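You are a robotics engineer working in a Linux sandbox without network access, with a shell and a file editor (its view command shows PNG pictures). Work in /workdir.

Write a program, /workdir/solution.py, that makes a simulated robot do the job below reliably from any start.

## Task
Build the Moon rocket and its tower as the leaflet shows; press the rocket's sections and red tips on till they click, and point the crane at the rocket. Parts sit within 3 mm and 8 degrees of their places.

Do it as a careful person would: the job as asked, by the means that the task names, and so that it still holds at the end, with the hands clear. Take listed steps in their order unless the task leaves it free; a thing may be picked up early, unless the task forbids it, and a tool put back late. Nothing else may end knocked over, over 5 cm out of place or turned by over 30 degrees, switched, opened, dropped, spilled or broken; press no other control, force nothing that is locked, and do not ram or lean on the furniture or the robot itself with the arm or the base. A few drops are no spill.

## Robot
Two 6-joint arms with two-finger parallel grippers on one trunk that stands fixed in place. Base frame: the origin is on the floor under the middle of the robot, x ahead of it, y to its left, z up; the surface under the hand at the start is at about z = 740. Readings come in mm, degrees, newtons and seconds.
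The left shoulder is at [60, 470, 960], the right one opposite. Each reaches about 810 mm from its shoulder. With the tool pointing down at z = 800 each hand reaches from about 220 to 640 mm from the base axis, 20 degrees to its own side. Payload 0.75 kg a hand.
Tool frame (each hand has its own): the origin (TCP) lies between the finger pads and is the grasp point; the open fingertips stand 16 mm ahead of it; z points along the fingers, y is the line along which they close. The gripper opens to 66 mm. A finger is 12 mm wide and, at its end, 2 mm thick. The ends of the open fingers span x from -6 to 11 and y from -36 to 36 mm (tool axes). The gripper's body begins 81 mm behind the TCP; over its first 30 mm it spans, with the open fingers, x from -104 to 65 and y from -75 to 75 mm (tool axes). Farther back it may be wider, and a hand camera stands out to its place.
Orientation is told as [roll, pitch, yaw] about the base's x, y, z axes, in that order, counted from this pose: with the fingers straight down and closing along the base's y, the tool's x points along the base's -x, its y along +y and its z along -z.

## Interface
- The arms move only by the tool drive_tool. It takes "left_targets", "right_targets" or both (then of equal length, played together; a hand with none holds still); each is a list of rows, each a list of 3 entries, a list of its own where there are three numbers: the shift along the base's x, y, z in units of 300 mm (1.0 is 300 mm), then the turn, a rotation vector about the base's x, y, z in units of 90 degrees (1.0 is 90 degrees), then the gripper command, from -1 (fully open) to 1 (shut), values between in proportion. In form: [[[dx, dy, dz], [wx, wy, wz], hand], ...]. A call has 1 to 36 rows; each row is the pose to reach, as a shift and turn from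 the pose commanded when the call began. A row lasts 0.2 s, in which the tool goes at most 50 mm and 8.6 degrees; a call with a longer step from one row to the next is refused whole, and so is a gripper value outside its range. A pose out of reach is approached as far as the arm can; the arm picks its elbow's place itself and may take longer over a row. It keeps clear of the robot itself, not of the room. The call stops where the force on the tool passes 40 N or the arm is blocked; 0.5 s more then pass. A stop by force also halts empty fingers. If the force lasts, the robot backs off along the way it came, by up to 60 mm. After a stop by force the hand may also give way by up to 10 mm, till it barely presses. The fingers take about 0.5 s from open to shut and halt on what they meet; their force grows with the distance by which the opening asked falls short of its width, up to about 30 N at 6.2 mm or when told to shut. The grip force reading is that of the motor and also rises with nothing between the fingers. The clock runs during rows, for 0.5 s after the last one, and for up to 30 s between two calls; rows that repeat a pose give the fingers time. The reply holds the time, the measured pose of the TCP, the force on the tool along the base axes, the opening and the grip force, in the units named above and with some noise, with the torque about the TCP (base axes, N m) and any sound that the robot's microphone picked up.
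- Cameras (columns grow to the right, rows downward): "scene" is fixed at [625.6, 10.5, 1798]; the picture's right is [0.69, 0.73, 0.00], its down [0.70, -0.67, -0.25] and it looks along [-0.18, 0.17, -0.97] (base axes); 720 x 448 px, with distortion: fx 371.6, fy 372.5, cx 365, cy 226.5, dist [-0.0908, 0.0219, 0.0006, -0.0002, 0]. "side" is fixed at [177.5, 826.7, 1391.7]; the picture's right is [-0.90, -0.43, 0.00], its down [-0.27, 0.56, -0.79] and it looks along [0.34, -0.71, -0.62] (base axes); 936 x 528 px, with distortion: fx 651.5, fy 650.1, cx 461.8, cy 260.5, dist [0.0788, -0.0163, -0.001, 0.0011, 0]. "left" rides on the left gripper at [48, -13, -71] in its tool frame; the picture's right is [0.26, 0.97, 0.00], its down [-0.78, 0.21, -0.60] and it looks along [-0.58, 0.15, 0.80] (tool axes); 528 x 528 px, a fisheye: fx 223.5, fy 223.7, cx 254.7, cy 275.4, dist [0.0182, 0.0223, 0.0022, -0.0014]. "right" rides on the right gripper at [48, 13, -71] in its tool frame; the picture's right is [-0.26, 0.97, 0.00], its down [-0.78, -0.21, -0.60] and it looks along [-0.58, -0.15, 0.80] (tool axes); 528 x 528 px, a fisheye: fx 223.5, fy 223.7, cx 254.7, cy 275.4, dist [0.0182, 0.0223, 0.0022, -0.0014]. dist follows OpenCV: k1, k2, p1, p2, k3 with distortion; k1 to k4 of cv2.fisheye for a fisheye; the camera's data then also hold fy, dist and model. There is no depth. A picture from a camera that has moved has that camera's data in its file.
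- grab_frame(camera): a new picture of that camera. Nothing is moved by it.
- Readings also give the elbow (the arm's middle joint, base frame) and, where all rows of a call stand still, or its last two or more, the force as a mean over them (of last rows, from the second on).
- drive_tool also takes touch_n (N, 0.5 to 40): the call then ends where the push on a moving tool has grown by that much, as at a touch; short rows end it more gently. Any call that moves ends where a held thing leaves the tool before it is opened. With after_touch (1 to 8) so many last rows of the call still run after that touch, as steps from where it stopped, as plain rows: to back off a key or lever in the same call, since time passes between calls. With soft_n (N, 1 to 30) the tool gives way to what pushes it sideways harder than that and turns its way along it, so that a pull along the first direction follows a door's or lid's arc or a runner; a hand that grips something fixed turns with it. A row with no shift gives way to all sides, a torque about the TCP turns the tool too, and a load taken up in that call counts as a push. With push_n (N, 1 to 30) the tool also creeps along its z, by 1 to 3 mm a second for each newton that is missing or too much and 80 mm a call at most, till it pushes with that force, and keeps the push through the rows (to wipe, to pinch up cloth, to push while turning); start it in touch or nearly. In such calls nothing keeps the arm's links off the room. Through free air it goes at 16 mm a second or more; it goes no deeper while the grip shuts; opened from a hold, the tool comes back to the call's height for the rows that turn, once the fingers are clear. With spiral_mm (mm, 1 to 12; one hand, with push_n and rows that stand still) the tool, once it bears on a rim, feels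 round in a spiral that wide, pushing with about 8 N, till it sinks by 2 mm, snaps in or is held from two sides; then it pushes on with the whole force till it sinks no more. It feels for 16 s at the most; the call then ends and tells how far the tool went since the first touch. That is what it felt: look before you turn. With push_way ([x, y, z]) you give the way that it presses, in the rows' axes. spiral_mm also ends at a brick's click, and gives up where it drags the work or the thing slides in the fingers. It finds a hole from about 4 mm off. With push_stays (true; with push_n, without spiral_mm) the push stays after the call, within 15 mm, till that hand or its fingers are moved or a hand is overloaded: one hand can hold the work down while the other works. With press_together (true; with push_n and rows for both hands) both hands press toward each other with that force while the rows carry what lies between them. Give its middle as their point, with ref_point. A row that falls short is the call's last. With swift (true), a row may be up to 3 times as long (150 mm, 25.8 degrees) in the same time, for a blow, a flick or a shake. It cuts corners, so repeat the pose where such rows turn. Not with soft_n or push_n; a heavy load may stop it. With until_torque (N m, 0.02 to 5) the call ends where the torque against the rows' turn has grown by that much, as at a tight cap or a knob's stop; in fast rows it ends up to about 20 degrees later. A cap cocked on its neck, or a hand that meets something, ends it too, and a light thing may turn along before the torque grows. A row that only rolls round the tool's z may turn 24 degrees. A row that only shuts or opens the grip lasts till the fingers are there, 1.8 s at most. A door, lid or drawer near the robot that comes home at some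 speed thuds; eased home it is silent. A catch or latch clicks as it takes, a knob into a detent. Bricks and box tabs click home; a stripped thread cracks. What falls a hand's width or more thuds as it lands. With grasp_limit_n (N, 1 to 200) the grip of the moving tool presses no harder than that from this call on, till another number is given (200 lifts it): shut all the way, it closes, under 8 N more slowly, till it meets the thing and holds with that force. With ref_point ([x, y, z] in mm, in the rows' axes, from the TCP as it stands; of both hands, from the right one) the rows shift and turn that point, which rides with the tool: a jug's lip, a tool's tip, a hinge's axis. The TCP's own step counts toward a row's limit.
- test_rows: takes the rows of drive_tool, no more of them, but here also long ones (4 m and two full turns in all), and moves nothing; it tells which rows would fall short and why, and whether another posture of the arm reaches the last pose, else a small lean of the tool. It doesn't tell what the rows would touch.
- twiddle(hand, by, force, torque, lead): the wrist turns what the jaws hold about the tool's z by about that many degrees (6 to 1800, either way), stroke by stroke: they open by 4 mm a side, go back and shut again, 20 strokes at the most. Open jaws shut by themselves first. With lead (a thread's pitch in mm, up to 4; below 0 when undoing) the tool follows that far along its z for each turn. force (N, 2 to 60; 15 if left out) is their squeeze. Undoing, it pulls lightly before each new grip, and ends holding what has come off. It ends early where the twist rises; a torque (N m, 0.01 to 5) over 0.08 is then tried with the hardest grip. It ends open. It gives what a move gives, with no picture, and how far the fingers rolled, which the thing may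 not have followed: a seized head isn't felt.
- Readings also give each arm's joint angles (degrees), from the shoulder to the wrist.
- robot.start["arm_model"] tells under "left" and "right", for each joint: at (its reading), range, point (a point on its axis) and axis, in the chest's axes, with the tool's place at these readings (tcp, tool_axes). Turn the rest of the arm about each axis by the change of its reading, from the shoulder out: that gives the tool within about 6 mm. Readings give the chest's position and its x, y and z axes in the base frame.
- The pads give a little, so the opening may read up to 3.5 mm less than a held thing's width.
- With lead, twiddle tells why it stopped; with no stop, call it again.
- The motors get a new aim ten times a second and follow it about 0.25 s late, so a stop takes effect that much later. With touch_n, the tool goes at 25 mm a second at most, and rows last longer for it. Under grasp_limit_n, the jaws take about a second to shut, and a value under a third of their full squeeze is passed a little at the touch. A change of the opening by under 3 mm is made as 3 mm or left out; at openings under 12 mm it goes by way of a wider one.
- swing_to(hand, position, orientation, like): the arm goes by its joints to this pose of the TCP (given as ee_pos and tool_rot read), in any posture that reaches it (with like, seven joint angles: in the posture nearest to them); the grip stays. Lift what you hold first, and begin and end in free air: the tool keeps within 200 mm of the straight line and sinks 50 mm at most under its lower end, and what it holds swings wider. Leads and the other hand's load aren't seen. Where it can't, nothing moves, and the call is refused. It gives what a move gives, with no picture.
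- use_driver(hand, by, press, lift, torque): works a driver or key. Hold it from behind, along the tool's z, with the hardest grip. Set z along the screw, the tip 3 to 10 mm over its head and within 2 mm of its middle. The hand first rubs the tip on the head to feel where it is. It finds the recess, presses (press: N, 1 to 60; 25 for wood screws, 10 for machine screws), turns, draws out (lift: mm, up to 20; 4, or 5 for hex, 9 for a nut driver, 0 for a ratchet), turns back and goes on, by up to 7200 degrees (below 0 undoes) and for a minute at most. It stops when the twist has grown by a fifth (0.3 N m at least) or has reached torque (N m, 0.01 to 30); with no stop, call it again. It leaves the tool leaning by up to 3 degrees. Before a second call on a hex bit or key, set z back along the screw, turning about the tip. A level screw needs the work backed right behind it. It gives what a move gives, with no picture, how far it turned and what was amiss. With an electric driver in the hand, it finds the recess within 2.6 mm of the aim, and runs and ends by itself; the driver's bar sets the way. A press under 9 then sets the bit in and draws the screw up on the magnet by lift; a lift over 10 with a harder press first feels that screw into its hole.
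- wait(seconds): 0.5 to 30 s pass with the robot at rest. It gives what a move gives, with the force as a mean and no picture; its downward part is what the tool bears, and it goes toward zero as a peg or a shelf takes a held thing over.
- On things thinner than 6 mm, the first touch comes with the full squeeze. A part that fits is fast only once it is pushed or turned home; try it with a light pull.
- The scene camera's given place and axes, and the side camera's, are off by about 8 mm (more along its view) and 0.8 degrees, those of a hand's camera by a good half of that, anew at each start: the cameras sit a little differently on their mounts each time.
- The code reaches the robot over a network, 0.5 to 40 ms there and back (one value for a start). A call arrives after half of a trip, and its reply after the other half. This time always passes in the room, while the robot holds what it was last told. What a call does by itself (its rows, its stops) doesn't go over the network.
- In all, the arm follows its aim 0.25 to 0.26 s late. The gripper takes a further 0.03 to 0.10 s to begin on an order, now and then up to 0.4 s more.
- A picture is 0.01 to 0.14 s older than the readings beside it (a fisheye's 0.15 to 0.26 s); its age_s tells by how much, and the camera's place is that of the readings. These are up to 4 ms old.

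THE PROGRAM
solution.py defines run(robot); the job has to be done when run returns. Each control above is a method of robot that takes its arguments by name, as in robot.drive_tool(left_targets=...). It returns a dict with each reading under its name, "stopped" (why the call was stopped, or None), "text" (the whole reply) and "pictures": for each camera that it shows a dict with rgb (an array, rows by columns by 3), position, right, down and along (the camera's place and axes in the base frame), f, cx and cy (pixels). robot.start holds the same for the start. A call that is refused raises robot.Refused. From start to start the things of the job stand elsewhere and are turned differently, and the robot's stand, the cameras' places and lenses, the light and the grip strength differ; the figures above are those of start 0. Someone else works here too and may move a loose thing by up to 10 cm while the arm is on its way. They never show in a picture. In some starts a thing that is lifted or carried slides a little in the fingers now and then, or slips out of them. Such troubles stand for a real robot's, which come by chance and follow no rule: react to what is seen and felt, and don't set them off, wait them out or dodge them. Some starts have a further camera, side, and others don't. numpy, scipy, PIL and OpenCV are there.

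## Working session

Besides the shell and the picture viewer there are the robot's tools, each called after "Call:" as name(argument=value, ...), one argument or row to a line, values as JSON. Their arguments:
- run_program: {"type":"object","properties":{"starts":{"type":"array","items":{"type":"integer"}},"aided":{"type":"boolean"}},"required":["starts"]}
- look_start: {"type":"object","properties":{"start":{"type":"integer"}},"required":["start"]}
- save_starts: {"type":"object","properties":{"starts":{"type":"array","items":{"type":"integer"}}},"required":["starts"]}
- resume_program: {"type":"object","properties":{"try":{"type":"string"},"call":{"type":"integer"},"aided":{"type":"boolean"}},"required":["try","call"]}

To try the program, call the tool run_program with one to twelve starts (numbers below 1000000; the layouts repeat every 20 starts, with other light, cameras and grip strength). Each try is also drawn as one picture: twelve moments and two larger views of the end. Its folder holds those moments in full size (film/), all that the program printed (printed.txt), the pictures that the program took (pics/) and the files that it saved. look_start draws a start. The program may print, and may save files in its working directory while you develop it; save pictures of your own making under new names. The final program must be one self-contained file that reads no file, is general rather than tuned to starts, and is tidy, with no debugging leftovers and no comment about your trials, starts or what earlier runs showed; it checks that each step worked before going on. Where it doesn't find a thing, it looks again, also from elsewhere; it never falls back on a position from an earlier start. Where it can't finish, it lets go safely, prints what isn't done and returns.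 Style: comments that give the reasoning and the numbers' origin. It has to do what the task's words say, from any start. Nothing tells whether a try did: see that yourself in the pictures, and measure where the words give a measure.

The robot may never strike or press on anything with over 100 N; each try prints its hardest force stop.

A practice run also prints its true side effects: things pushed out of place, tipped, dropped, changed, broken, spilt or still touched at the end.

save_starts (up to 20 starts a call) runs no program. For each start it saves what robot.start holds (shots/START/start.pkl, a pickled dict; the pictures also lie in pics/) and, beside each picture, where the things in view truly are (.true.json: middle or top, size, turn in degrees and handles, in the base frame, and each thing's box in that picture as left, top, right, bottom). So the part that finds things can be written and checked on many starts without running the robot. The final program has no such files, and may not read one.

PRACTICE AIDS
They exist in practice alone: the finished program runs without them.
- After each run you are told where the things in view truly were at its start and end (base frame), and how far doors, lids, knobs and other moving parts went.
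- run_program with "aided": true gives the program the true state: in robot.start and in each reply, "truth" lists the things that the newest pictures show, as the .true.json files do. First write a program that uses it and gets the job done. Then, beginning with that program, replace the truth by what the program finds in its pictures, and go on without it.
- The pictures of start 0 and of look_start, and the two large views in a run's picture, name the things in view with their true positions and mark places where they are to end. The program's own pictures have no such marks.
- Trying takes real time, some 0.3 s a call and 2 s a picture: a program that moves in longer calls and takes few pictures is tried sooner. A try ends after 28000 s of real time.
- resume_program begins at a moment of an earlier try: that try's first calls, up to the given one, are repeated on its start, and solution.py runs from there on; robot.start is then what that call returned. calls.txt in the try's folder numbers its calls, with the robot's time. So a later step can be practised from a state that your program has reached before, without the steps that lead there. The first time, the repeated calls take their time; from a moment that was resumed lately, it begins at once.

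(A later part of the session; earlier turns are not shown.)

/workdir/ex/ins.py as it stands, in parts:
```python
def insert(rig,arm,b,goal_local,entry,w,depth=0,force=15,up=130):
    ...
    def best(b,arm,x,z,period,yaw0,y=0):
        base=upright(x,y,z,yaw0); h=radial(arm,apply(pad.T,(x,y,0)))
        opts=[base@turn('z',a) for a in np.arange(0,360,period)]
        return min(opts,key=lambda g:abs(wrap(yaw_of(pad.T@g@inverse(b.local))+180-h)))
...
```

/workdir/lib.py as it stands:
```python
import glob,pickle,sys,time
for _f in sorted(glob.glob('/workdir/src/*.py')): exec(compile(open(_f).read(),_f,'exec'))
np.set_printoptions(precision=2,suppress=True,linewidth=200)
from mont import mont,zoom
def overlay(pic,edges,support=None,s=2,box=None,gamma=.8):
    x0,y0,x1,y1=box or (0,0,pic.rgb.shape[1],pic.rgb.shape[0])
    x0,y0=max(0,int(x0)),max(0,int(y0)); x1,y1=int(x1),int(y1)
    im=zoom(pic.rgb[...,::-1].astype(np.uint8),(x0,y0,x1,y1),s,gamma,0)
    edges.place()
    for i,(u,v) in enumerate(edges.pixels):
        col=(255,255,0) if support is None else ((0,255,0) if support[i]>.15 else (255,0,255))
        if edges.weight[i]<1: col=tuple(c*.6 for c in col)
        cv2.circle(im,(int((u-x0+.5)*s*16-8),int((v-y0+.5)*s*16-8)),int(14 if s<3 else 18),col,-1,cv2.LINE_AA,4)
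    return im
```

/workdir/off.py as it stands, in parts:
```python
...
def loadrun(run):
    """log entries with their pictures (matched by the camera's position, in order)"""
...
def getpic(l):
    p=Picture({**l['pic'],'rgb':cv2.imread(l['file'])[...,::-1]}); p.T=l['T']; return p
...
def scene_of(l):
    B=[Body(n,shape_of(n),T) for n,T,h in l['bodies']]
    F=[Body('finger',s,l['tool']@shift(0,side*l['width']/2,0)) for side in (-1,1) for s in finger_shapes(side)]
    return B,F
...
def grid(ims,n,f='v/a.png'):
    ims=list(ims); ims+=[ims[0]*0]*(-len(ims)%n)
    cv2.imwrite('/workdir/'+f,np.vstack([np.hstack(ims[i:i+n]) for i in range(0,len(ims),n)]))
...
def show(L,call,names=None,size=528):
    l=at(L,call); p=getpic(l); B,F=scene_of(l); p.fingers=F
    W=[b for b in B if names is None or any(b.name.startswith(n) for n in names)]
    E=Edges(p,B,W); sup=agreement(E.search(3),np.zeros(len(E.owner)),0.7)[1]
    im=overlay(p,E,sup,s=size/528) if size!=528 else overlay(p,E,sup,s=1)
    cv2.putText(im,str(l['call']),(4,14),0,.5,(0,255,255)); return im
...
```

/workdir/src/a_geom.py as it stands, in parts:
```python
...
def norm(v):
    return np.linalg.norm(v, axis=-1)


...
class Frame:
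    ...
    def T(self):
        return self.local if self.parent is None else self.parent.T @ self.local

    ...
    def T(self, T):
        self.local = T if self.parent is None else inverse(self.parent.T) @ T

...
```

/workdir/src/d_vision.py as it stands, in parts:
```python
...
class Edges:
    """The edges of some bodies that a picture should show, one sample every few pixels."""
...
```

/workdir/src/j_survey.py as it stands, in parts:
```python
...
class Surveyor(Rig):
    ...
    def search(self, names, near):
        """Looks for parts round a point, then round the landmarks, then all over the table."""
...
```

```bash
cd /workdir && cat ex/dbg.py off.py ed.py build.py; ls ex; ls runs | tail -12
```

```text
import pickle,time,traceback,sys
np.set_printoptions(precision=1,suppress=True,linewidth=200)
LOG=[]; DRV=[]; OUT=open('log.txt','w'); CALLS=[0]
class Proxy:
    def __init__(s,robot): s.r=robot; s.start=robot.start; s.Refused=robot.Refused
    def __getattr__(s,n):
        f=getattr(s.r,n)
        def g(**k):
            r=f(**k); CALLS[0]+=1
            x=[l for l in r.get('text','').split('\n') if l and not l.startswith(('left_','right_','time','chest','left joints allow','right joints allow','left joint a','right joint a'))]
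            if x and n!='grab_frame': print('%4d         !!'%CALLS[0],x,file=OUT,flush=True)
            return r
        return g
def note(b,*a): print('%4d %5.0f'%(CALLS[0],b.reply['time']),*a,file=OUT,flush=True)
def dd(d): return np.r_[d[:3],np.degrees(d[3:])]
def hook(cls,name):
    def deco(f):
        orig=getattr(cls,name); setattr(cls,name,lambda self,*a,**k: f(orig,self,*a,**k))
    return deco
def held_err(b,arm):
    leg=getattr(b,'leg',None)
    if not arm.held or not leg: return ''
    st=leg.station.step; G=(st.ground(b.pad).T@st.local if st else leg.station.T)@leg.end_spin; d=dd(gap(G,arm.held.T))
    return 'part %s'%d if norm(d[:2])<30 else ''
@hook(Rig,'follow')
def _(orig,b,arm,path,rest=1,free=True,**o):
    q0,c0,l0=arm.q,arm.chain.angles(arm.command),arm.bias.copy(); orig(b,arm,path,rest,free,**o)
    DRV.append(dict(call=CALLS[0],hand=arm.hand,q0=q0,c0=c0,path=np.array(path),cmd=arm.chain.angles(arm.command),q=arm.q,slack=arm.slack,lead=l0,free=free,rest=rest,stop=b.reply['stopped'],F=arm.force,J=arm.chain.jacobian(arm.q)))
@hook(Rig,'move')
def _(orig,b,arm,goal,*a,**k):
    orig(b,arm,goal,*a,**k); note(b,'  move',dd(gap(goal,arm.T))[:3],held_err(b,arm),'F',arm.force)
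@hook(Rig,'stir')
def _(orig,b,arm,c,r,f):
    orig(b,arm,c,r,f); note(b,'  stir',r,held_err(b,arm),'F',arm.force)
@hook(Rig,'grip')
def _(orig,b,arm,w,*a):
    T=arm.T; orig(b,arm,w,*a); note(b,'  grip',w,'->',arm.width,b.reply[arm.hand+'_grasp_force'],dd(gap(T,arm.T))[:3])
@hook(Rig,'bear')
def _(orig,b,arm,line,f):
    orig(b,arm,line,f); L=b.line; note(b,'    bear %d trim'%f,(line-L)[:2,3],'off',dd(gap(L,arm.T)),'F',arm.force,'w',arm.width)
@hook(Rig,'press')
def _(orig,b,arm,line,most,done):
    b.line=line; orig(b,arm,line,most,done)
@hook(Surveyor,'travel')
def _(orig,b,arm,goal):
    orig(b,arm,goal); note(b,' travel',arm.hand,goal[:3,3].round(),dd(gap(goal,arm.T))[:3],'q',np.degrees(arm.q).round(),'bias',np.degrees(arm.bias))
@hook(Surveyor,'look')
def _(orig,b,pic,free=None,*a,**k):
    arm=pic.parent; T=arm.T; B={x:x.local for x in free or {}}; P=[x.T for x in b.landmarks]
    f=orig(b,pic,free,*a,**k)
    note(b,'  look',*['%s %.2f/%d'%(x.name[0],*f.seen(x))+(' MOVED%s'%dd(gap(p,x.T))[[0,1,5]] if norm(gap(p,x.T))>2 else '') for x,p in zip(b.landmarks,P) if f.seen(x)[1]>10],'arm',dd(gap(T,arm.T))[:3],*['| %s %.2f/%d %s'%(x.name,*f.seen(x),dd(gap(B[x],x.local))) for x in B],held_err(b,arm),'LOST %s'%[x.name for x in b.lost] if b.lost else '')
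    LOG.append(dict(call=CALLS[0],pic={k:v for k,v in pic.data.items() if k!='rgb'},T=pic.T,hand=arm.hand,q=arm.q,width=arm.width,tool=arm.T,bodies=[(x.name,x.T,getattr(x.parent,'hand',None)) for x in b.things]))
    return f
@hook(Finder,'find')
def _(orig,f,views,*a):
    t=time.process_time(); body,share=orig(f,views,*a)
    print('           FIND',f.name,'%.2f'%share,*((body.T[:3,3].round(),'yaw %.0f lean %.0f'%(yaw_of(body.T),lean_of(body.T))) if body else ()),'views',len(views),'cpu %.1f'%(time.process_time()-t),file=OUT,flush=True); return body,share
@hook(Builder,'take')
def _(orig,b,part,leg):
    b.leg=leg; h=leg.hold
    note(b,'TAKE',part.name,part.T[:3,3].round(),'lean %.0f'%lean_of(part.T),leg.arm.hand,'tilt %.0f'%bearing([-h[2,2],h[:3,2]@np.cross(h[:3,1],(0,0,1))]),'grip',(h@GRIP_POINT)[:3,3],'to',leg.station.step.title if leg.station.step else leg.station.T[:3,3].round())
    orig(b,part,leg)
for _n in ('mount','set_down','put_away','search','relocate','confirm','press_home','audit','draw_pad'):
    hook(Builder,_n)(lambda orig,b,*a,_n=_n: (note(b,' '+_n.upper()),orig(b,*a))[1])
@hook(Surveyor,'align')
def _(orig,b,pics):
    P=[x.T for x in b.trays]; orig(b,pics); note(b,' ALIGN',*[dd(gap(p,x.T))[[0,1,5]] for p,x in zip(P,b.trays)])
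@hook(Surveyor,'missed')
def _(orig,b,fit,body):
    r=orig(b,fit,body)
    if r or (sys._getframe(2).f_code.co_name=='audit'): note(b,'    missed' if r else '    audit',body.name,'%.2f/%d'%fit.seen(body))
    return r
@hook(Mishap,'__init__')
def _(orig,e,*a): orig(e,*a); print('%4d       MISHAP'%CALLS[0],*a,file=OUT,flush=True)
_run=run
def run(robot):
    t=time.time()
    try: _run(Proxy(robot))
    finally:
        pickle.dump(LOG,open('log.pkl','wb')); pickle.dump(DRV,open('drv.pkl','wb')); print('real %.0f cpu %.0f'%(time.time()-t,time.process_time()),file=OUT,flush=True)
from lib import *
def loadlog(run): return pickle.load(open(f'/workdir/runs/{run}/log.pkl','rb'))
def pic(l): p=Picture(l['pic']); p.T=l['T']; return p
def rect(p,T,x0,x1,z0,z1,s=5,face=True,gamma=.7,grid=10,y=0,plan=False):
    """picture on the plane through T's z axis that faces the camera (or its xz plane)"""
    if face: e=apply(inverse(T),p.T[:3,3]); T=T@turn('z',bearing(e)+90)
    X,Z=np.meshgrid(np.arange(x0,x1,1/s),np.arange(z1,z0,-1/s))
    uv=p.project(apply(T,np.stack([X,Z,X*0+y] if plan else [X,X*0+y,Z],-1))).astype(np.float32)
    im=cv2.remap(p.rgb[...,::-1],uv[...,0],uv[...,1],cv2.INTER_CUBIC); im=(255*np.clip(im/255,0,1)**gamma).astype(np.uint8)
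    for x in range(-(-x0//grid)*grid,x1,grid):
        u=int((x-x0)*s); cv2.putText(im,str(x),(u-8,10),0,.35,(0,255,255))
        for z in range(-(-z0//grid)*grid,z1,grid): cv2.drawMarker(im,(u,int((z1-z)*s)),(255,255,0),0,4)
    for z in range(-(-z0//grid)*grid,z1,grid): cv2.putText(im,str(z),(0,int((z1-z)*s)+3),0,.35,(0,255,255))
    return im
import json
def loadrun(run):
    """log entries with their pictures (matched by the camera's position, in order)"""
    L=pickle.load(open(f'/workdir/runs/{run}/log.pkl','rb'))
    J=[(f,json.load(open(f))) for f in sorted(glob.glob(f'/workdir/runs/{run}/pics/*.json'),key=lambda f:int(f.split('/')[-1].split('_')[0])) if not f.endswith('true.json')]
    J=[(f,j) for f,j in J if 'position' in j and ('left' in f.split('/')[-1] or 'right' in f.split('/')[-1])]; k=0
    for l in L:
        for i in list(range(k,len(J)))+list(range(k)):
            if norm(np.array(J[i][1]['position'])-l['pic']['position'])<.06: l['file']=J[i][0][:-5]+'.png'; k=i; break
        else: l['file']=None
    return L
def getpic(l):
    p=Picture({**l['pic'],'rgb':cv2.imread(l['file'])[...,::-1]}); p.T=l['T']; return p
def shape_of(n): return SHAPES[n] if n in SHAPES else pad_shape() if n=='pad' else tray_shape(n.split()[0])
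def scene_of(l):
    B=[Body(n,shape_of(n),T) for n,T,h in l['bodies']]
    F=[Body('finger',s,l['tool']@shift(0,side*l['width']/2,0)) for side in (-1,1) for s in finger_shapes(side)]
    return B,F
def at(L,call): return min(L,key=lambda l:abs(l['call']-call))
def crop(p,E,body,sup=None,size=420,m=25,plain=False):
    px=p.project(apply(body.T,np.vstack([s.corners for s in body.shape.solids]))); c=(px.min(0)+px.max(0))/2; r=int((px.max(0)-px.min(0)).max()/2+m)
    x0,y0=int(np.clip(c[0]-r,0,max(0,528-2*r))),int(np.clip(c[1]-r,0,max(0,528-2*r))); s=size/(2*r)
    im=cv2.resize((255*(p.rgb[y0:y0+2*r,x0:x0+2*r,::-1]/255)**.8).astype(np.uint8),(size,size),interpolation=cv2.INTER_CUBIC)
    if E is not None and not plain:
        E.place()
        for i,(u,v) in enumerate(E.pixels):
            col=(255,255,0) if sup is None else ((0,255,0) if sup[i]>.15 else (255,0,255))
            if E.weight[i]<1: col=tuple(c*.6 for c in col)
            cv2.circle(im,(int((u-x0+.5)*s*16-8),int((v-y0+.5)*s*16-8)),20,col,-1,cv2.LINE_AA,4)
    return im
def grid(ims,n,f='v/a.png'):
    ims=list(ims); ims+=[ims[0]*0]*(-len(ims)%n)
    cv2.imwrite('/workdir/'+f,np.vstack([np.hstack(ims[i:i+n]) for i in range(0,len(ims),n)]))
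def load(f): return Picture({**json.load(open(f[:-4]+'.json')),'rgb':cv2.imread(f)[...,::-1]})
def gmap(v,n):
    g=v.gain[PAINT[n]].reshape(v.size); return (np.dstack([np.maximum(-g,0)*.6,np.maximum(g,0),np.maximum(g,0)])*255).astype(np.uint8)
def show(L,call,names=None,size=528):
    l=at(L,call); p=getpic(l); B,F=scene_of(l); p.fingers=F
    W=[b for b in B if names is None or any(b.name.startswith(n) for n in names)]
    E=Edges(p,B,W); sup=agreement(E.search(3),np.zeros(len(E.owner)),0.7)[1]
    im=overlay(p,E,sup,s=size/528) if size!=528 else overlay(p,E,sup,s=1)
    cv2.putText(im,str(l['call']),(4,14),0,.5,(0,255,255)); return im
def showc(L,call,name,near=None,size=380,m=25,plain=False,also=()):
    l=at(L,call); p=getpic(l); B,F=scene_of(l); p.fingers=F
    C=[b for b in B if b.name==name]; b=min(C,key=lambda b:norm(b.T[:2,3]-(l['tool'][:2,3] if near is None else near)))
    E=Edges(p,B,[b]+[x for x in B if x.name in also]); sup=agreement(E.search(3),np.zeros(len(E.owner)),0.7)[1] if len(E.owner) else None
    im=crop(p,E,b,sup,size,m,plain); cv2.putText(im,str(l['call']),(4,14),0,.5,(0,255,255)); return im
def sub(f,a,b):
    s=open('/workdir/'+f).read(); assert s.count(a)==1,(f,a,s.count(a)); open('/workdir/'+f,'w').write(s.replace(a,b))
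def between(f,a,b,new):
    """replaces from a up to (not including) b; b=None: to the end"""
    s=open('/workdir/'+f).read(); assert s.count(a)==1,(f,a,s.count(a)); i=s.index(a); j=len(s) if b is None else s.index(b,i+1); open('/workdir/'+f,'w').write(s[:i]+new+s[j:])
"""build.py [extra.py ...] : concatenates src/*.py (+ extras) into solution.py"""
import sys,glob
files=sorted(glob.glob('/workdir/src/*.py'))+sys.argv[1:]
open('/workdir/solution.py','w').write('\n\n\n'.join(open(f).read().strip('\n') for f in files)+'\n')
aided.py
aim.py
common.py
dbg.py
felt.py
fric.py
fric2.py
ins.py
model.py
reset.py
servo.py
show.py
stiff.py
x0.py
x1.py
028_start45
029_start5
030_start5
031_start5
032_start48
032_start49
032_start50
032_start51
033_start60
033_start64
033_start70
033_start72
```

```bash
cd /workdir && cat src/c_models.py; sed -n 1,126p src/a_geom.py | grep -n "def \|class " ; head -c 5000 runs/033_start60/log.txt
```

```text
# ------------------------------------------------------------------ the kit
# Dimensions are measured from pictures of the kit. A part's origin is the middle of its foot.

TABLE_Z, TRAY_FLOOR, PAD_TOP = 740.0, 4.0, 22.0
WORK_AREA = (200.0, -650.0), (800.0, 650.0)  # the corners of what the arms can reach of the table
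ROCKET_X, TOWER_X, BOOSTER_OFFSET = 40.0, -75.0, 44.5  # along the pad's length
FIN_RADIUS = 41.2  # from the rocket's axis to the middle of a fin whose rail is in its slot


def round_peg(z0, z1, radius, bevel=0.8):
    return lathe((z0, radius), (z1 - bevel, radius, "white"), (z1, radius - bevel, "white"))


def square_peg(z0, z1, half, paint, place=np.eye(4)):
    rings = (half, z0), (half, z1 - 1), (half - 1, z1)
    return Hull(apply(place, [(a * r, b * r, z) for a in (-1, 1) for b in (-1, 1) for r, z in rings]), paint)


def pad_shape():
    z = PAD_TOP
    solids = [box(-114, 114, -74.3, 74.3, 0, z, "slate", "grey"), Cone(z, z + 0.02, 36.7, 36.7, "slate", x=ROCKET_X),
              Hull(apply(upright(ROCKET_X, 0, z, 45), box(-9.1, 9.1, -9.1, 9.1, 0, 9.9, "white").corners), "white"),
              box(TOWER_X - 7, TOWER_X + 7, -7, 7, z, z + 11.9, "white")]
    solids += [Cone(z, z + 11.9, 5.9, 5.9, "white", x=ROCKET_X + side * BOOSTER_OFFSET) for side in (-1, 1)]
    lines = [(*circle(ROCKET_X, 0, z, 65.8), YELLOW_LINE)]
    lines += [(*segment((k * 230 / 12, -71, z), (k * 230 / 12, 71, z), 4), DARK_LINE) for k in range(-5, 6)]
    lines += [(*segment((-111, k * 150 / 8, z), (111, k * 150 / 8, z), 4), DARK_LINE) for k in range(-3, 4)]
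    return Shape(solids, lines, doubt=0.25)


def tray_shape(paint):
    solids = [box(-136, 136, -106, 106, 0.6, TRAY_FLOOR, paint)]
    for yaw, (out, along) in zip((0, 90, 180, 270), ((140, 110), (110, 140)) * 2):
        rim = (out - 0.6, 0.5), (out - 0.2, 8.6), (out - 3.5, 8.6), (out - 5, 0.5)
        solids.append(Hull(apply(turn("z", yaw), [(x, side * (along - 11), z) for x, z in rim for side in (-1, 1)]), paint))
    return Shape(solids, rounded=True, doubt=0.7)


def leaflet_shape():
    """A card that faces its -x and leans back by 22 degrees against a prop."""
    return Shape([Hull([(x, y, z) for y in (-215, 215) for x, z in ((0, 0), (111, 275), (150, 0))], "white")])


def stand_shape():
    """The plate that both arms are bolted to."""
    return Shape([box(-400, 185, -650, 650, 700, 835, "unknown")])


def tail_shape():
    """The four T-slots are drawn as dark inlays."""
    solids = lathe((0, 30.1), (32.2, 30.1, "mirror"), (34.2, 28.1, "mirror", "white")) + round_peg(34.2, 43.1, 12.1)
    neck = [(x, y, z) for y in (-2.33, 2.33) for x, z in ((18.4, 0), (30.12, 0), (30.12, 32.2), (28.1, 34.22), (18.4, 34.22))]
    for yaw in (0, 90, 180, 270):
        solids += [box(13.8, 18.4, -4.3, 4.3, 33, 34.22, "slot", yaw=yaw), Hull(apply(turn("z", yaw), neck), "slot")]
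    return Shape(solids)


def fin_shape():
    plate = [(x, y, z) for y in (-1.9, 1.9) for x, z in ((-23.1, 0), (27.1, 0), (27.1, 16.9), (5.2, 33.2), (-23.1, 33.2))]
    return Shape([Hull(plate, "red"), box(-27.1, -23.1, -3.9, 3.9, 0, 33.2, "red")])


def tower_shape():
    return Shape([box(-13.2, 13.2, -13.2, 13.2, z0, z1, paint)
                  for z0, z1, paint in ((0, 14, "red"), (14, 97.3, "lattice"), (97.3, 100.2, "red"))]
                 + [square_peg(100.2, 112, 6.9, "red")])


def crane_shape():
    return Shape([box(-13, 13, -13, 13, 0, 29.8, "yellow"), box(-29.9, -13, -8.8, 8.8, 14.4, 28.5, "grey"),
                  box(13, 79.3, -4.2, 4.2, 20.4, 29, "yellow")])


def finger_shapes(side):
    """The blade and the knuckle of a finger, from its inner face at the tip; side is the sign of its y."""
    def blade(z):
        back = 16 - z
        return [(x, side * y, z) for x in (7.4 + 0.198 * back, -2.4 - 0.354 * back)
                for y in (0.25 + 0.095 * back, 2.2 + 0.428 * back)]

    knuckle = [(x, side * y, z) for y in (5.5, 31)
               for x, z in ((19, -37), (29, -43), (31, -53), (26, -63), (22, -85), (-26, -85), (-30, -54), (10, -54))]
    return Shape([Hull(blade(16) + blade(-55), "hand")], rounded=True), Shape([Hull(knuckle, "hand")])


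FINGERS = {side: finger_shapes(side) for side in (-1, 1)}
# The outline of the last 12 mm of a blade, seen along the line of closing.
FINGER_END = np.array([(x, 0, z) for points, _ in FINGERS[1][0].solids[0].creases for x, _, z in points if z > 4])
RAIL = Shape([box(-35, 20, -80, 80, -103, -74, "hand")])  # what the fingers slide on
SHAPES = {
    "tail": tail_shape(),
    "fin": fin_shape(),
    "first": Shape(lathe((0, 25.1), (75.7, 25.1, "white"), (80.4, 25.1, "mirror", "white")) + round_peg(80.4, 89.3, 11.9)),
    "booster": Shape(lathe((0, 13), (12.6, 13, "mirror"), (99.1, 13, "white")) + round_peg(99.1, 106.9, 7),
                     [(*circle(0, 0, z, 13), DARK_LINE) for z in (35.6, 59.7, 83.8)]),
    "tip": Shape(lathe((0, 13), *((z, r, "red") for z, r in ((7, 13), (13, 12.5), (19, 11.1), (24.5, 9.1), (28.5, 6.7),
                                                              (32, 4), (34.5, 1)))), rounded=True),
    "ring": Shape(lathe((0, 25.1), (16.2, 25.1, "black", "slate")) + round_peg(16.2, 25.2, 12.1)),
    "second": Shape(lathe((0, 25.1), (8.6, 25.1, "white"), (13.2, 25.1, "orange"), (44.4, 25.1, "white"), (56.6, 17.6, "white"))
                    + round_peg(56.6, 65.4, 9)),
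    "third": Shape(lathe((0, 17.5), (7, 17.5, "black"), (28.1, 17.5, "white"), (39.6, 12.6, "white")) + round_peg(39.6, 47.4, 7),
                   [(*circle(0, 0, 25.9, 17.5), DARK_LINE)]),
    "capsule": Shape(lathe((0, 12.5), (17.6, 12.5, "mirror"), (27.3, 7.4, "mirror", "steel")) + round_peg(27.3, 33.9, 3.7, 0.5)),
    "escape": Shape(lathe((0, 7.4), (11.2, 7.4, "orange")) + lathe((11.2, 5.8), (23.9, 5.8, "white"), (32.5, 1.2, "orange"))),
    "tower": tower_shape(),
    "crane": crane_shape(),
}
17:def pose(place=(0, 0, 0), axes=None):
25:def shift(x=0.0, y=0.0, z=0.0):
29:def rotation(vector):
34:def rotation_vector(matrix):
38:def turn(axis, angle):
42:def upright(x, y, z, yaw=0.0):
46:def inverse(T):
50:def apply(T, points):
54:def nudge(T, step):
59:def gap(T, U):
64:def norm(v):
68:def unit(v):
72:def bearing(v):
76:def yaw_of(T):
80:def lean_of(T):
84:def lies(body):
88:def wrap(angle, period=360.0):
92:def spread(x=0.0, y=0.0, z=0.0, roll=0.0, pitch=0.0, yaw=0.0):
98:def spread_about(pivot, T, *sigmas):
105:class Frame:
108:    def __init__(self, T, parent=None):
113:    def T(self):
117:    def T(self, T):
120:    def attach(self, parent):
125:    def rides(self, other):
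   3     6  travel left [ 280.  520. 1040.] [-0.3  1.  -0.6] q [ 13. -25. 119.  -0.  87.  13.] bias [-0.2  0.1 -0.1  0.1  0.1 -0.2]
   4    13  travel right [ 280. -520. 1040.] [ 0.2 -0.8 -0.4] q [-13. -25. 118.  -0.  87. -13.] bias [ 0.1  0.  -0.   0.   0.1  0.1]
           FIND leaflet 0.55 [767. 296. 740.] yaw -6 lean 0 views 1 cpu 0.3
           FIND green tray 0.84 [503. 390. 740.] yaw 1 lean 0 views 1 cpu 0.3
           FIND blue tray 0.70 [ 517. -170.  740.] yaw 171 lean 0 views 1 cpu 0.3
           FIND pad 0.92 [552. 156. 740.] yaw 18 lean 0 views 1 cpu 0.3
   6    21  travel right [375. -69. 980.] [-2.3  2.2  2.1] q [52. 24. 72.  0. 74.  0.] bias [-0.1  0.1  0.1 -0.   0.   0. ]
   7    21     missed pad 0.34/283
   7    21     missed pad 0.31/294
   7    21   look arm [0. 0. 0.]  LOST ['pad']
   7    21   look arm [0. 0. 0.]  LOST ['pad']
   8    25  travel right [375. -69. 950.] [ 1.1 -0.4  0.6] q [ 45.  20.  88.  20.  55. -50.] bias [-0.   0.   0.1 -0.   0.  -0.1]
   9    25   look arm [0. 0. 0.]  LOST ['pad']
  10    31  travel right [375. -69. 950.] [-1.2 -0.7 -1.3] q [ 57.  22.  84. -15.  60.  46.] bias [-0.1  0.1 -0.1  0.1  0.1 -0.1]
  11    31   look arm [0. 0. 0.]  LOST ['pad']
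  12    34  travel right [ 458. -208.  950.] [ 1.4 -1.1  1.1] q [33. 19. 86.  0. 65. -0.] bias [ 0.1  0.   0.  -0.  -0.  -0. ]
  13    34     missed blue tray 0.25/233
  13    34   look arm [0. 0. 0.]  LOST ['pad']
  13    34   look arm [0. 0. 0.]  LOST ['pad']
  14    38  travel right [ 458. -208.  925.] [0.3 0.6 0.9] q [36. 22. 87. -7. 64. 45.] bias [ 0.   0.1  0.1 -0.  -0.   0.1]
  15    38     missed blue tray 0.17/249
  15    38   look arm [0. 0. 0.]  LOST ['pad']
  15    38   look arm [0. 0. 0.]  LOST ['pad']
  16    44  travel right [ 458. -208.  925.] [-1.6 -0.8 -0.3] q [ 31.  22.  87.   7.  65. -45.] bias [ 0.   0.   0.  -0.  -0.2 -0.1]
  17    44     missed blue tray 0.15/250
  17    44   look arm [0. 0. 0.]  LOST ['pad']
  17    44   look arm [0. 0. 0.]  LOST ['pad']
  18    47  travel right [ 458. -208.  905.] [ 1.8  1.5 -0.2] q [33. 35. 69.  0. 86. -0.] bias [ 0.   0.   0.1 -0.   0.1  0. ]
  19    47     missed blue tray 0.17/231
  19    47   look arm [0. 0. 0.]  LOST ['pad']
  19    47   look arm [0. 0. 0.]  LOST ['pad']
  20    53  travel right [ 280. -520. 1040.] [-0.4 -0.6 -0.3] q [-13. -25. 119.  -0.  87. -13.] bias [0.  0.  0.  0.1 0.1 0. ]
  21    59  travel left [490. 196. 980.] [-2.2 -3.3  1.8] q [-33.  24.  72.   0.  74.  -0.] bias [ 0.1  0.1 -0.1  0.   0.1 -0.1]
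  22    59   look arm [0. 0. 0.]  LOST ['pad']
  23    63  travel left [490. 196. 950.] [0.1 1.6 1.1] q [-39.  20.  88.  20.  55. -50.] bias [ 0.   0.2 -0.1 -0.   0.1 -0. ]
  24    63   look arm [0. 0. 0.]  LOST ['pad']
  25    68  travel left [490. 196. 950.] [-0.5  0.3 -2.9] q [-28.  22.  84. -15.  60.  46.] bias [ 0.   0.  -0.1 -0.1  0.   0. ]
  26    68   look arm [0. 0. 0.]  LOST ['pad']
  27    72  travel left [434. 402. 950.] [ 0.1 -0.7  1. ] q [-10.   1. 110.  -0.  58.   0.] bias [ 0.1  0.1 -0.1 -0.1  0.1 -0. ]
  28    72   look g 0.43/245 MOVED[-15.   -1.6  -0.3] arm [5.4 7.6 2.4]  LOST ['pad']
  29    76  travel left [434. 402. 925.] [0.2 0.2 0.9] q [ -7.   4. 112. -10.  57.  49.] bias [-0.   0.1 -0.1  0.1  0.1 -0.1]
  30    76   look g 0.42/262 arm [0.5 0.5 0.9]  LOST ['pad']
  31    82  travel left [434. 402. 925.] [1.3 0.  0.4] q [-15.   5. 112.   7.  57. -48.] bias [-0.   0.   0.1  0.  -0.  -0.1]
  32    82     missed green tray 0.31/241
  32    82   look arm [0. 0. 0.]  LOST ['pad']
  32    82   look arm [0. 0. 0.]  LOST ['pad']
  33    86  travel left [434. 402. 905.] [-0.3  0.5  0.2] q [-11.  17.  99.  -2.  75.   0.] bias [-0.1  0.1 -0.   0.1  0.  -0.1]
  34    86   look g 0.40/231 arm [ 1.1  0.5 -1.3]  LOST ['pad']
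  35    90  travel left [ 484.  191. 1000.] [-0.3 -0.5  0.1] q [-34.  23.  70.  -1.  78.  -1.] bias [ 0.   0.   0.1 -0.  -0.1  0.1]
  36    90   look g 0.74/133 MOVED[ 3.9  2.5 -1.5] b 0.64/102 MOVED[4.4 0.6 0.4] p 0.97/383 MOVED[6.7 1.5 0.3] arm [ 4.3 -4.5 -1.5]  
  37    94  travel left [484. 191. 970.] [-0.3  1.4  0.8] q [-31.  24.  74.  -9.  76.  42.] bias [ 0.   0.1 -0.  -0.1  0.  -0. ]
  38    94   look g 0.79/113 MOVED[ 2.6  0.8 -0.2] b 0.85/89 MOVED[2.3 2.8 0. ] p 0.98/514 MOVED[ 2.1  0.8 -0.1] arm [ 2.  -1.6 -1.2]  
  39    99  travel left [484. 191. 970.] [-0.7  2.1  1.8] q [-36.  24.  74.   4.  77. -46.] bias [-0.   0.1  0.   0.  -0.1 -0.1]
  40    99   look g 0.47/181 b 0.59/69 p 0.98/414 arm [-0.7 -1.9  1.8]  
  40    99     missed blue tray 0.24/1293
  40    99  RELOCATE
           FIND blue tray 0.25 [ 490. -160.  740.] yaw 174 lean 0 views 6 cpu 2.3
  40    99  ALIGN [-6.9 -3.5  1.8] [0. 0. 0.]
           FIND first 0.59 [579. 455. 744.] yaw 3 lean 0 views 12 cpu 2.8
           FIND second 0.37 [590. -98. 744.] yaw 3 lean 0 views 12 cpu 3.4
           FIND tail 0.74 [494. 458. 744.] yaw -9 lean 0 views 12 cpu 5.9
           FIND tower 0.49 [ 589. -182.  744.] yaw -2 lean 0 views 12 cpu 4.5
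```

```bash
cd /workdir && export OMP_NUM_THREADS=1 && cat > /tmp/a.py <<'E'
import sys; sys.path.insert(0,'/workdir')
from off import *
L=loadrun('033_start70')
print([(l['call'],l['hand']) for l in L[:16]])
grid([show(L,L[k]['call'],['green','blue','pad']) for k in (4,11)],2)
E
python /tmp/a.py; sed -n 1,45p runs/033_start70/log.txt | grep -E "look|FIND|ALIGN" | cut -c1-150
```

```text
[(7, 'right'), (9, 'right'), (11, 'right'), (13, 'right'), (15, 'right'), (17, 'right'), (19, 'right'), (22, 'left'), (24, 'left'), (26, 'left'), (28, 'left'), (30, 'left'), (32, 'left'), (34, 'left'), (36, 'left'), (38, 'left')]
           FIND leaflet 0.59 [714. 255. 740.] yaw 9 lean 0 views 1 cpu 0.3
           FIND green tray 0.87 [458. 397. 740.] yaw 1 lean 0 views 1 cpu 0.2
           FIND blue tray 0.84 [ 480. -161.  740.] yaw 1 lean 0 views 1 cpu 0.2
           FIND pad 0.94 [426. 145. 740.] yaw 33 lean 0 views 1 cpu 0.3
   7    22   look p 0.81/326 MOVED[-15.1  -8.4  -1.4] arm [-1.8  4.3 -0.9]  
   9    26   look p 0.87/385 arm [ 1.1 -0.8  1.3]  
  11    31   look p 0.79/289 arm [ 0.3 -1.5  0.6]  
  13    35   look b 0.60/245 MOVED[-5.3 -2.3  0.2] p 0.89/108 MOVED[-2.1 -0.2  0.2] arm [-1.7  0.9  0.1]  
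  15    39   look b 0.53/239 p 0.60/63 arm [ 0.   0.5 -0.8]  
  17    44   look b 0.55/252 p 0.83/229 arm [-0.9 -1.4 -0.4]  
  19    48   look b 0.62/215 arm [-0.8 -0.6  0.7]  
  22    60   look p 0.96/500 MOVED[-1.6 -2.9  0.1] arm [-3.7  4.9 -0.2]  
  24    64   look p 0.99/445 arm [ 1.1  0.8 -0.2]  
  26    70   look p 0.97/599 arm [-1.6 -0.3  0. ]  
  28    74   look g 0.60/257 MOVED[-5.8 -1.4 -1.4] p 0.96/282 MOVED[ 2.5 -1.4 -0.3] arm [3.1 0.3 1.4]  
  30    78   look g 0.58/260 p 0.93/232 arm [-0.3 -0.1 -0.4]  
  32    84   look g 0.57/235 p 1.00/113 arm [-0.6 -0.7  0.9]  
  34    88   look g 0.44/243 p 1.00/61 arm [0.2 0.1 0. ]  
  34    88  ALIGN [2.9 0.1 0.4] [-0.1  3.2 -0.3]
           FIND first 0.68 [532. 445. 744.] yaw 7 lean 0 views 12 cpu 2.9
           FIND second 0.64 [ 551. -110.  744.] yaw -2 lean 0 views 12 cpu 3.1
           FIND tail 0.78 [451. 456. 744.] yaw 76 lean 0 views 12 cpu 4.4
           FIND tower 0.84 [ 554. -186.  744.] yaw 0 lean 0 views 12 cpu 1.1
           FIND tower 0.81 [ 553. -245.  744.] yaw -0 lean 0 views 12 cpu 1.1
           FIND booster 0.83 [534. 309. 744.] yaw -8 lean 0 views 12 cpu 0.4
           FIND booster 0.74 [534. 369. 744.] yaw -3 lean 0 views 12 cpu 3.1
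           FIND ring 0.64 [ 369. -109.  744.] yaw 8 lean 0 views 12 cpu 2.7
           FIND third 0.82 [ 460. -101.  744.] yaw -3 lean 0 views 12 cpu 0.4
```

View /workdir/v/a.png

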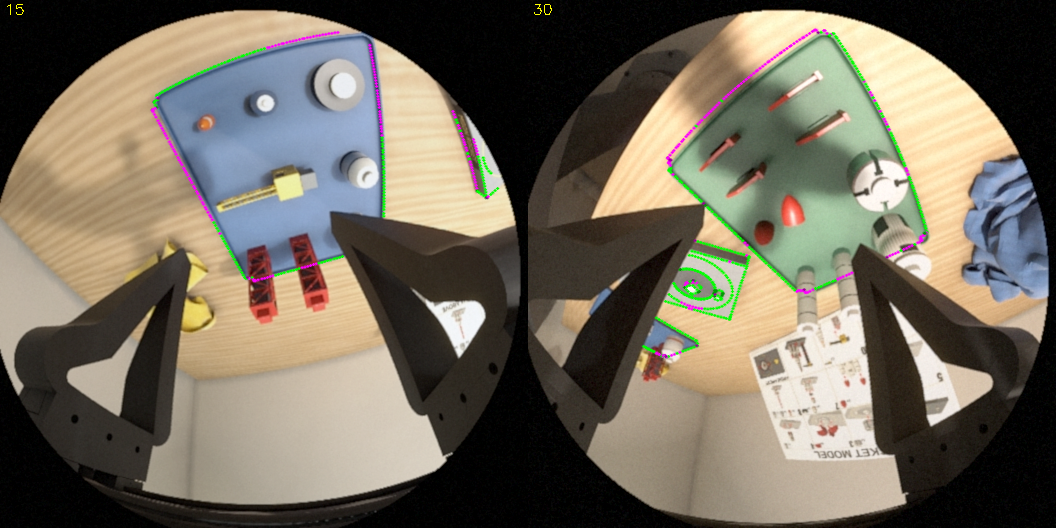

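```bash
cd /workdir && export OMP_NUM_THREADS=1 && cat > /tmp/a.py <<'E'
import sys; sys.path.insert(0,'/workdir')
from off import *
for run in ('033_start70','033_start72','033_start64'):
  L=loadrun(run)
  for l in L[:14]:
    p=getpic(l); B,F=scene_of(l); p.fingers=F
    for b in B:
        if 'tray' in b.name and norm(b.T[:2,3]-p.T[:2,3])<200:
            E=Edges(p,B,[b]); w,lk=E.search(6); best=np.take_along_axis(w,lk.argmax(1)[:,None],1)[:,0]
            out=[]
            for g in np.unique(E.group):
                m=E.group==g
                if m.sum()<15: continue
                loc=E.local[m].mean(0); o=np.array([loc[0]/140,loc[1]/110,0]); o=np.where(abs(o)==abs(o).max(),np.sign(o),0)
                ow=b.T[:3,:3]@o; rate=(E.across[m]@ow).mean()
                out.append('%s%s z%.0f n%d %+.1fmm(%.1fpx lk%.2f)'%('+-'[int(o.sum()<0)],'xy'[int(abs(o[1]))],loc[2],m.sum(),np.median(best[m])/rate,abs(np.median(best[m])),np.median(lk[m].max(1))))
            print(run[-2:],l['call'],b.name[0],' | '.join(out))
E
python /tmp/a.py
```

```text
70 9 b +y z9 n68 -4.1mm(3.5px lk0.58) | -x z0 n15 +5.7mm(6.2px lk0.75) | -x z9 n15 +5.4mm(6.0px lk0.76)
70 13 b +x z9 n34 +0.4mm(0.2px lk0.64) | +y z9 n53 +1.1mm(0.7px lk0.33) | -x z9 n60 -0.8mm(0.7px lk0.82) | -y z9 n65 -0.6mm(0.5px lk0.80)
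70 15 b +x z9 n32 -1.7mm(0.8px lk0.62) | +y z9 n58 +1.3mm(1.0px lk0.31) | -x z9 n65 -0.8mm(0.8px lk0.83) | -y z9 n65 -3.5mm(2.8px lk0.84)
70 17 b +x z9 n30 +1.4mm(0.7px lk0.44) | +y z9 n50 +0.1mm(0.0px lk0.32) | -x z9 n56 +0.7mm(0.7px lk0.79) | -y z9 n79 -0.1mm(0.1px lk0.71)
70 19 b +x z9 n41 -1.1mm(0.5px lk0.48) | +y z9 n38 -0.6mm(0.4px lk0.36) | -x z9 n62 +0.1mm(0.1px lk0.72) | -y z9 n49 -1.2mm(1.1px lk0.81)
70 22 g +x z9 n36 -2.0mm(0.9px lk0.65) | -x z9 n16 +1.0mm(0.9px lk0.86) | -y z0 n60 +2.3mm(1.7px lk0.82)
70 26 g -y z0 n71 +2.3mm(2.2px lk0.86)
70 28 g +x z9 n40 +6.6mm(2.9px lk0.48) | +y z9 n61 +0.4mm(0.3px lk0.62) | -x z9 n64 -6.4mm(6.0px lk0.86) | -y z9 n51 -0.6mm(0.4px lk0.68)
70 30 g +x z9 n31 +8.2mm(3.8px lk0.44) | +y z9 n75 +0.2mm(0.2px lk0.77) | -x z9 n67 -5.0mm(5.0px lk0.88) | -y z9 n59 +0.3mm(0.2px lk0.64)
70 32 g +x z9 n20 +5.9mm(2.7px lk0.42) | +y z9 n62 -0.8mm(0.6px lk0.54) | -x z9 n64 -4.3mm(4.5px lk0.84) | -y z9 n69 -0.1mm(0.1px lk0.80)
70 34 g +x z9 n45 +6.4mm(3.1px lk0.49) | +y z9 n62 -1.6mm(1.3px lk0.56) | -x z9 n66 -5.7mm(5.5px lk0.83) | -y z9 n43 +0.6mm(0.4px lk0.65)
72 7 b +x z9 n40 +3.4mm(1.7px lk0.45) | +y z9 n63 -0.5mm(0.4px lk0.67) | -x z9 n23 -4.0mm(3.7px lk0.89) | -y z9 n16 -1.9mm(1.0px lk0.59)
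72 9 b +y z9 n79 -0.1mm(0.1px lk0.53)
72 11 b +x z9 n37 +0.9mm(0.4px lk0.39) | +y z0 n63 +1.6mm(1.4px lk0.84) | +y z9 n64 +1.4mm(1.3px lk0.84) | -y z9 n38 -2.1mm(1.1px lk0.76)
72 13 b +x z9 n37 -1.1mm(0.5px lk0.51) | +y z9 n49 +2.2mm(1.2px lk0.22) | -x z9 n60 +1.1mm(1.0px lk0.85) | -y z9 n67 -4.1mm(3.4px lk0.78)
72 15 b +x z9 n35 -2.2mm(1.0px lk0.51) | +y z9 n52 +2.6mm(2.0px lk0.17) | -x z9 n71 +1.3mm(1.4px lk0.83) | -y z9 n65 -4.3mm(3.5px lk0.87)
72 17 b +x z9 n32 -1.0mm(0.6px lk0.48) | +y z9 n53 +3.2mm(1.6px lk0.17) | -x z9 n50 +1.5mm(1.4px lk0.86) | -y z9 n82 -4.9mm(4.8px lk0.71)
72 19 b +x z9 n40 -0.9mm(0.5px lk0.41) | +y z9 n34 +3.2mm(1.9px lk0.22) | -x z9 n63 +0.8mm(0.7px lk0.86) | -y z9 n52 -3.6mm(3.3px lk0.83)Traceback (most recent call last):
  File "/tmp/a.py", line 9, in <module>
    E=Edges(p,B,[b]); w,lk=E.search(6); best=np.take_along_axis(w,lk.argmax(1)[:,None],1)[:,0]
                           ~~~~~~~~^^^
  File "/workdir/src/d_vision.py", line 143, in search
    colour = np.mean([self.picture.sample(line + k * self.along[:, None]) for k in (-1, 0, 1)], axis=0)
                      ~~~~~~~~~~~~~~~~~~~^^^^^^^^^^^^^^^^^^^^^^^^^^^^^^^^
  File "/workdir/src/d_vision.py", line 57, in sample
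    return cv2.remap(image, pixels.astype(np.float32), None, cv2.INTER_LINEAR, borderMode=cv2.BORDER_REPLICATE)
           ~~~~~~~~~^^^^^^^^^^^^^^^^^^^^^^^^^^^^^^^^^^^^^^^^^^^^^^^^^^^^^^^^^^^^^^^^^^^^^^^^^^^^^^^^^^^^^^^^^^^
cv2.error: OpenCV(4.12.0) /io/opencv/modules/imgproc/src/imgwarp.cpp:1703: error: (-215:Assertion failed) !_map1.empty() in function 'remap'
```

Call:
save_starts(
  starts=[21,22,23,25,26,27,43,45,48,49,50,51,60,64,70,72],
)

```text
shots/21: start.pkl, pics/000_scene.true.json, pics/000_right.true.json, pics/000_left.true.json, pics/000_side.true.json
shots/22: start.pkl, pics/000_scene.true.json, pics/000_right.true.json, pics/000_left.true.json, pics/000_side.true.json
shots/23: start.pkl, pics/000_scene.true.json, pics/000_right.true.json, pics/000_left.true.json, pics/000_side.true.json
shots/25: start.pkl, pics/000_scene.true.json, pics/000_right.true.json, pics/000_left.true.json, pics/000_side.true.json
shots/26: start.pkl, pics/000_scene.true.json, pics/000_right.true.json, pics/000_left.true.json, pics/000_side.true.json
shots/27: start.pkl, pics/000_scene.true.json, pics/000_right.true.json, pics/000_left.true.json, pics/000_side.true.json
shots/43: start.pkl, pics/000_scene.true.json, pics/000_right.true.json, pics/000_left.true.json, pics/000_side.true.json
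shots/45: start.pkl, pics/000_scene.true.json, pics/000_right.true.json, pics/000_left.true.json, pics/000_side.true.json
shots/48: start.pkl, pics/000_scene.true.json, pics/000_right.true.json, pics/000_left.true.json, pics/000_side.true.json
shots/49: start.pkl, pics/000_scene.true.json, pics/000_right.true.json, pics/000_left.true.json, pics/000_side.true.json
shots/50: start.pkl, pics/000_scene.true.json, pics/000_right.true.json, pics/000_left.true.json, pics/000_side.true.json
shots/51: start.pkl, pics/000_scene.true.json, pics/000_right.true.json, pics/000_left.true.json, pics/000_side.true.json
shots/60: start.pkl, pics/000_scene.true.json, pics/000_right.true.json, pics/000_left.true.json, pics/000_side.true.json
shots/64: start.pkl, pics/000_scene.true.json, pics/000_right.true.json, pics/000_left.true.json, pics/000_side.true.json
shots/70: start.pkl, pics/000_scene.true.json, pics/000_right.true.json, pics/000_left.true.json, pics/000_side.true.json
shots/72: start.pkl, pics/000_scene.true.json, pics/000_right.true.json, pics/000_left.true.json, pics/000_side.true.json
```

```bash
cd /workdir && ls runs/033_start60/pics | head -12; ls runs/033_start60; ls runs | grep -E "start(21|22|23|25|26|27|43|45)$"; cat truth.py lib.py | head -60
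```

```text
000_left.json
000_left.png
000_right.json
000_right.png
000_scene.json
000_scene.png
000_side.json
000_side.png
007_scene.json
007_scene.png
010_right.json
010_right.png
calls.txt
drv.pkl
film
film.png
log.pkl
log.txt
pics
printed.txt
solution.py
011_start22
015_start21
015_start22
015_start25
016_start21
016_start22
016_start23
016_start25
017_start22
018_start22
019_start22
020_start22
021_start22
022_start22
023_start22
024_start22
025_start22
026_start22
027_start22
028_start26
028_start27
028_start43
028_start45
import json,glob
def things(i):
    T={}
    for f in glob.glob(f'/workdir/shots/{i}/pics/*.true.json'):
        for t in json.load(open(f))['things']:
            T[(t['name'],tuple(t['centre']))]=t
    return [T[k] for k in sorted(T)]
import glob,pickle,sys,time
for _f in sorted(glob.glob('/workdir/src/*.py')): exec(compile(open(_f).read(),_f,'exec'))
np.set_printoptions(precision=2,suppress=True,linewidth=200)
from mont import mont,zoom
def overlay(pic,edges,support=None,s=2,box=None,gamma=.8):
    x0,y0,x1,y1=box or (0,0,pic.rgb.shape[1],pic.rgb.shape[0])
    x0,y0=max(0,int(x0)),max(0,int(y0)); x1,y1=int(x1),int(y1)
    im=zoom(pic.rgb[...,::-1].astype(np.uint8),(x0,y0,x1,y1),s,gamma,0)
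    edges.place()
    for i,(u,v) in enumerate(edges.pixels):
        col=(255,255,0) if support is None else ((0,255,0) if support[i]>.15 else (255,0,255))
        if edges.weight[i]<1: col=tuple(c*.6 for c in col)
        cv2.circle(im,(int((u-x0+.5)*s*16-8),int((v-y0+.5)*s*16-8)),int(14 if s<3 else 18),col,-1,cv2.LINE_AA,4)
    return im
```

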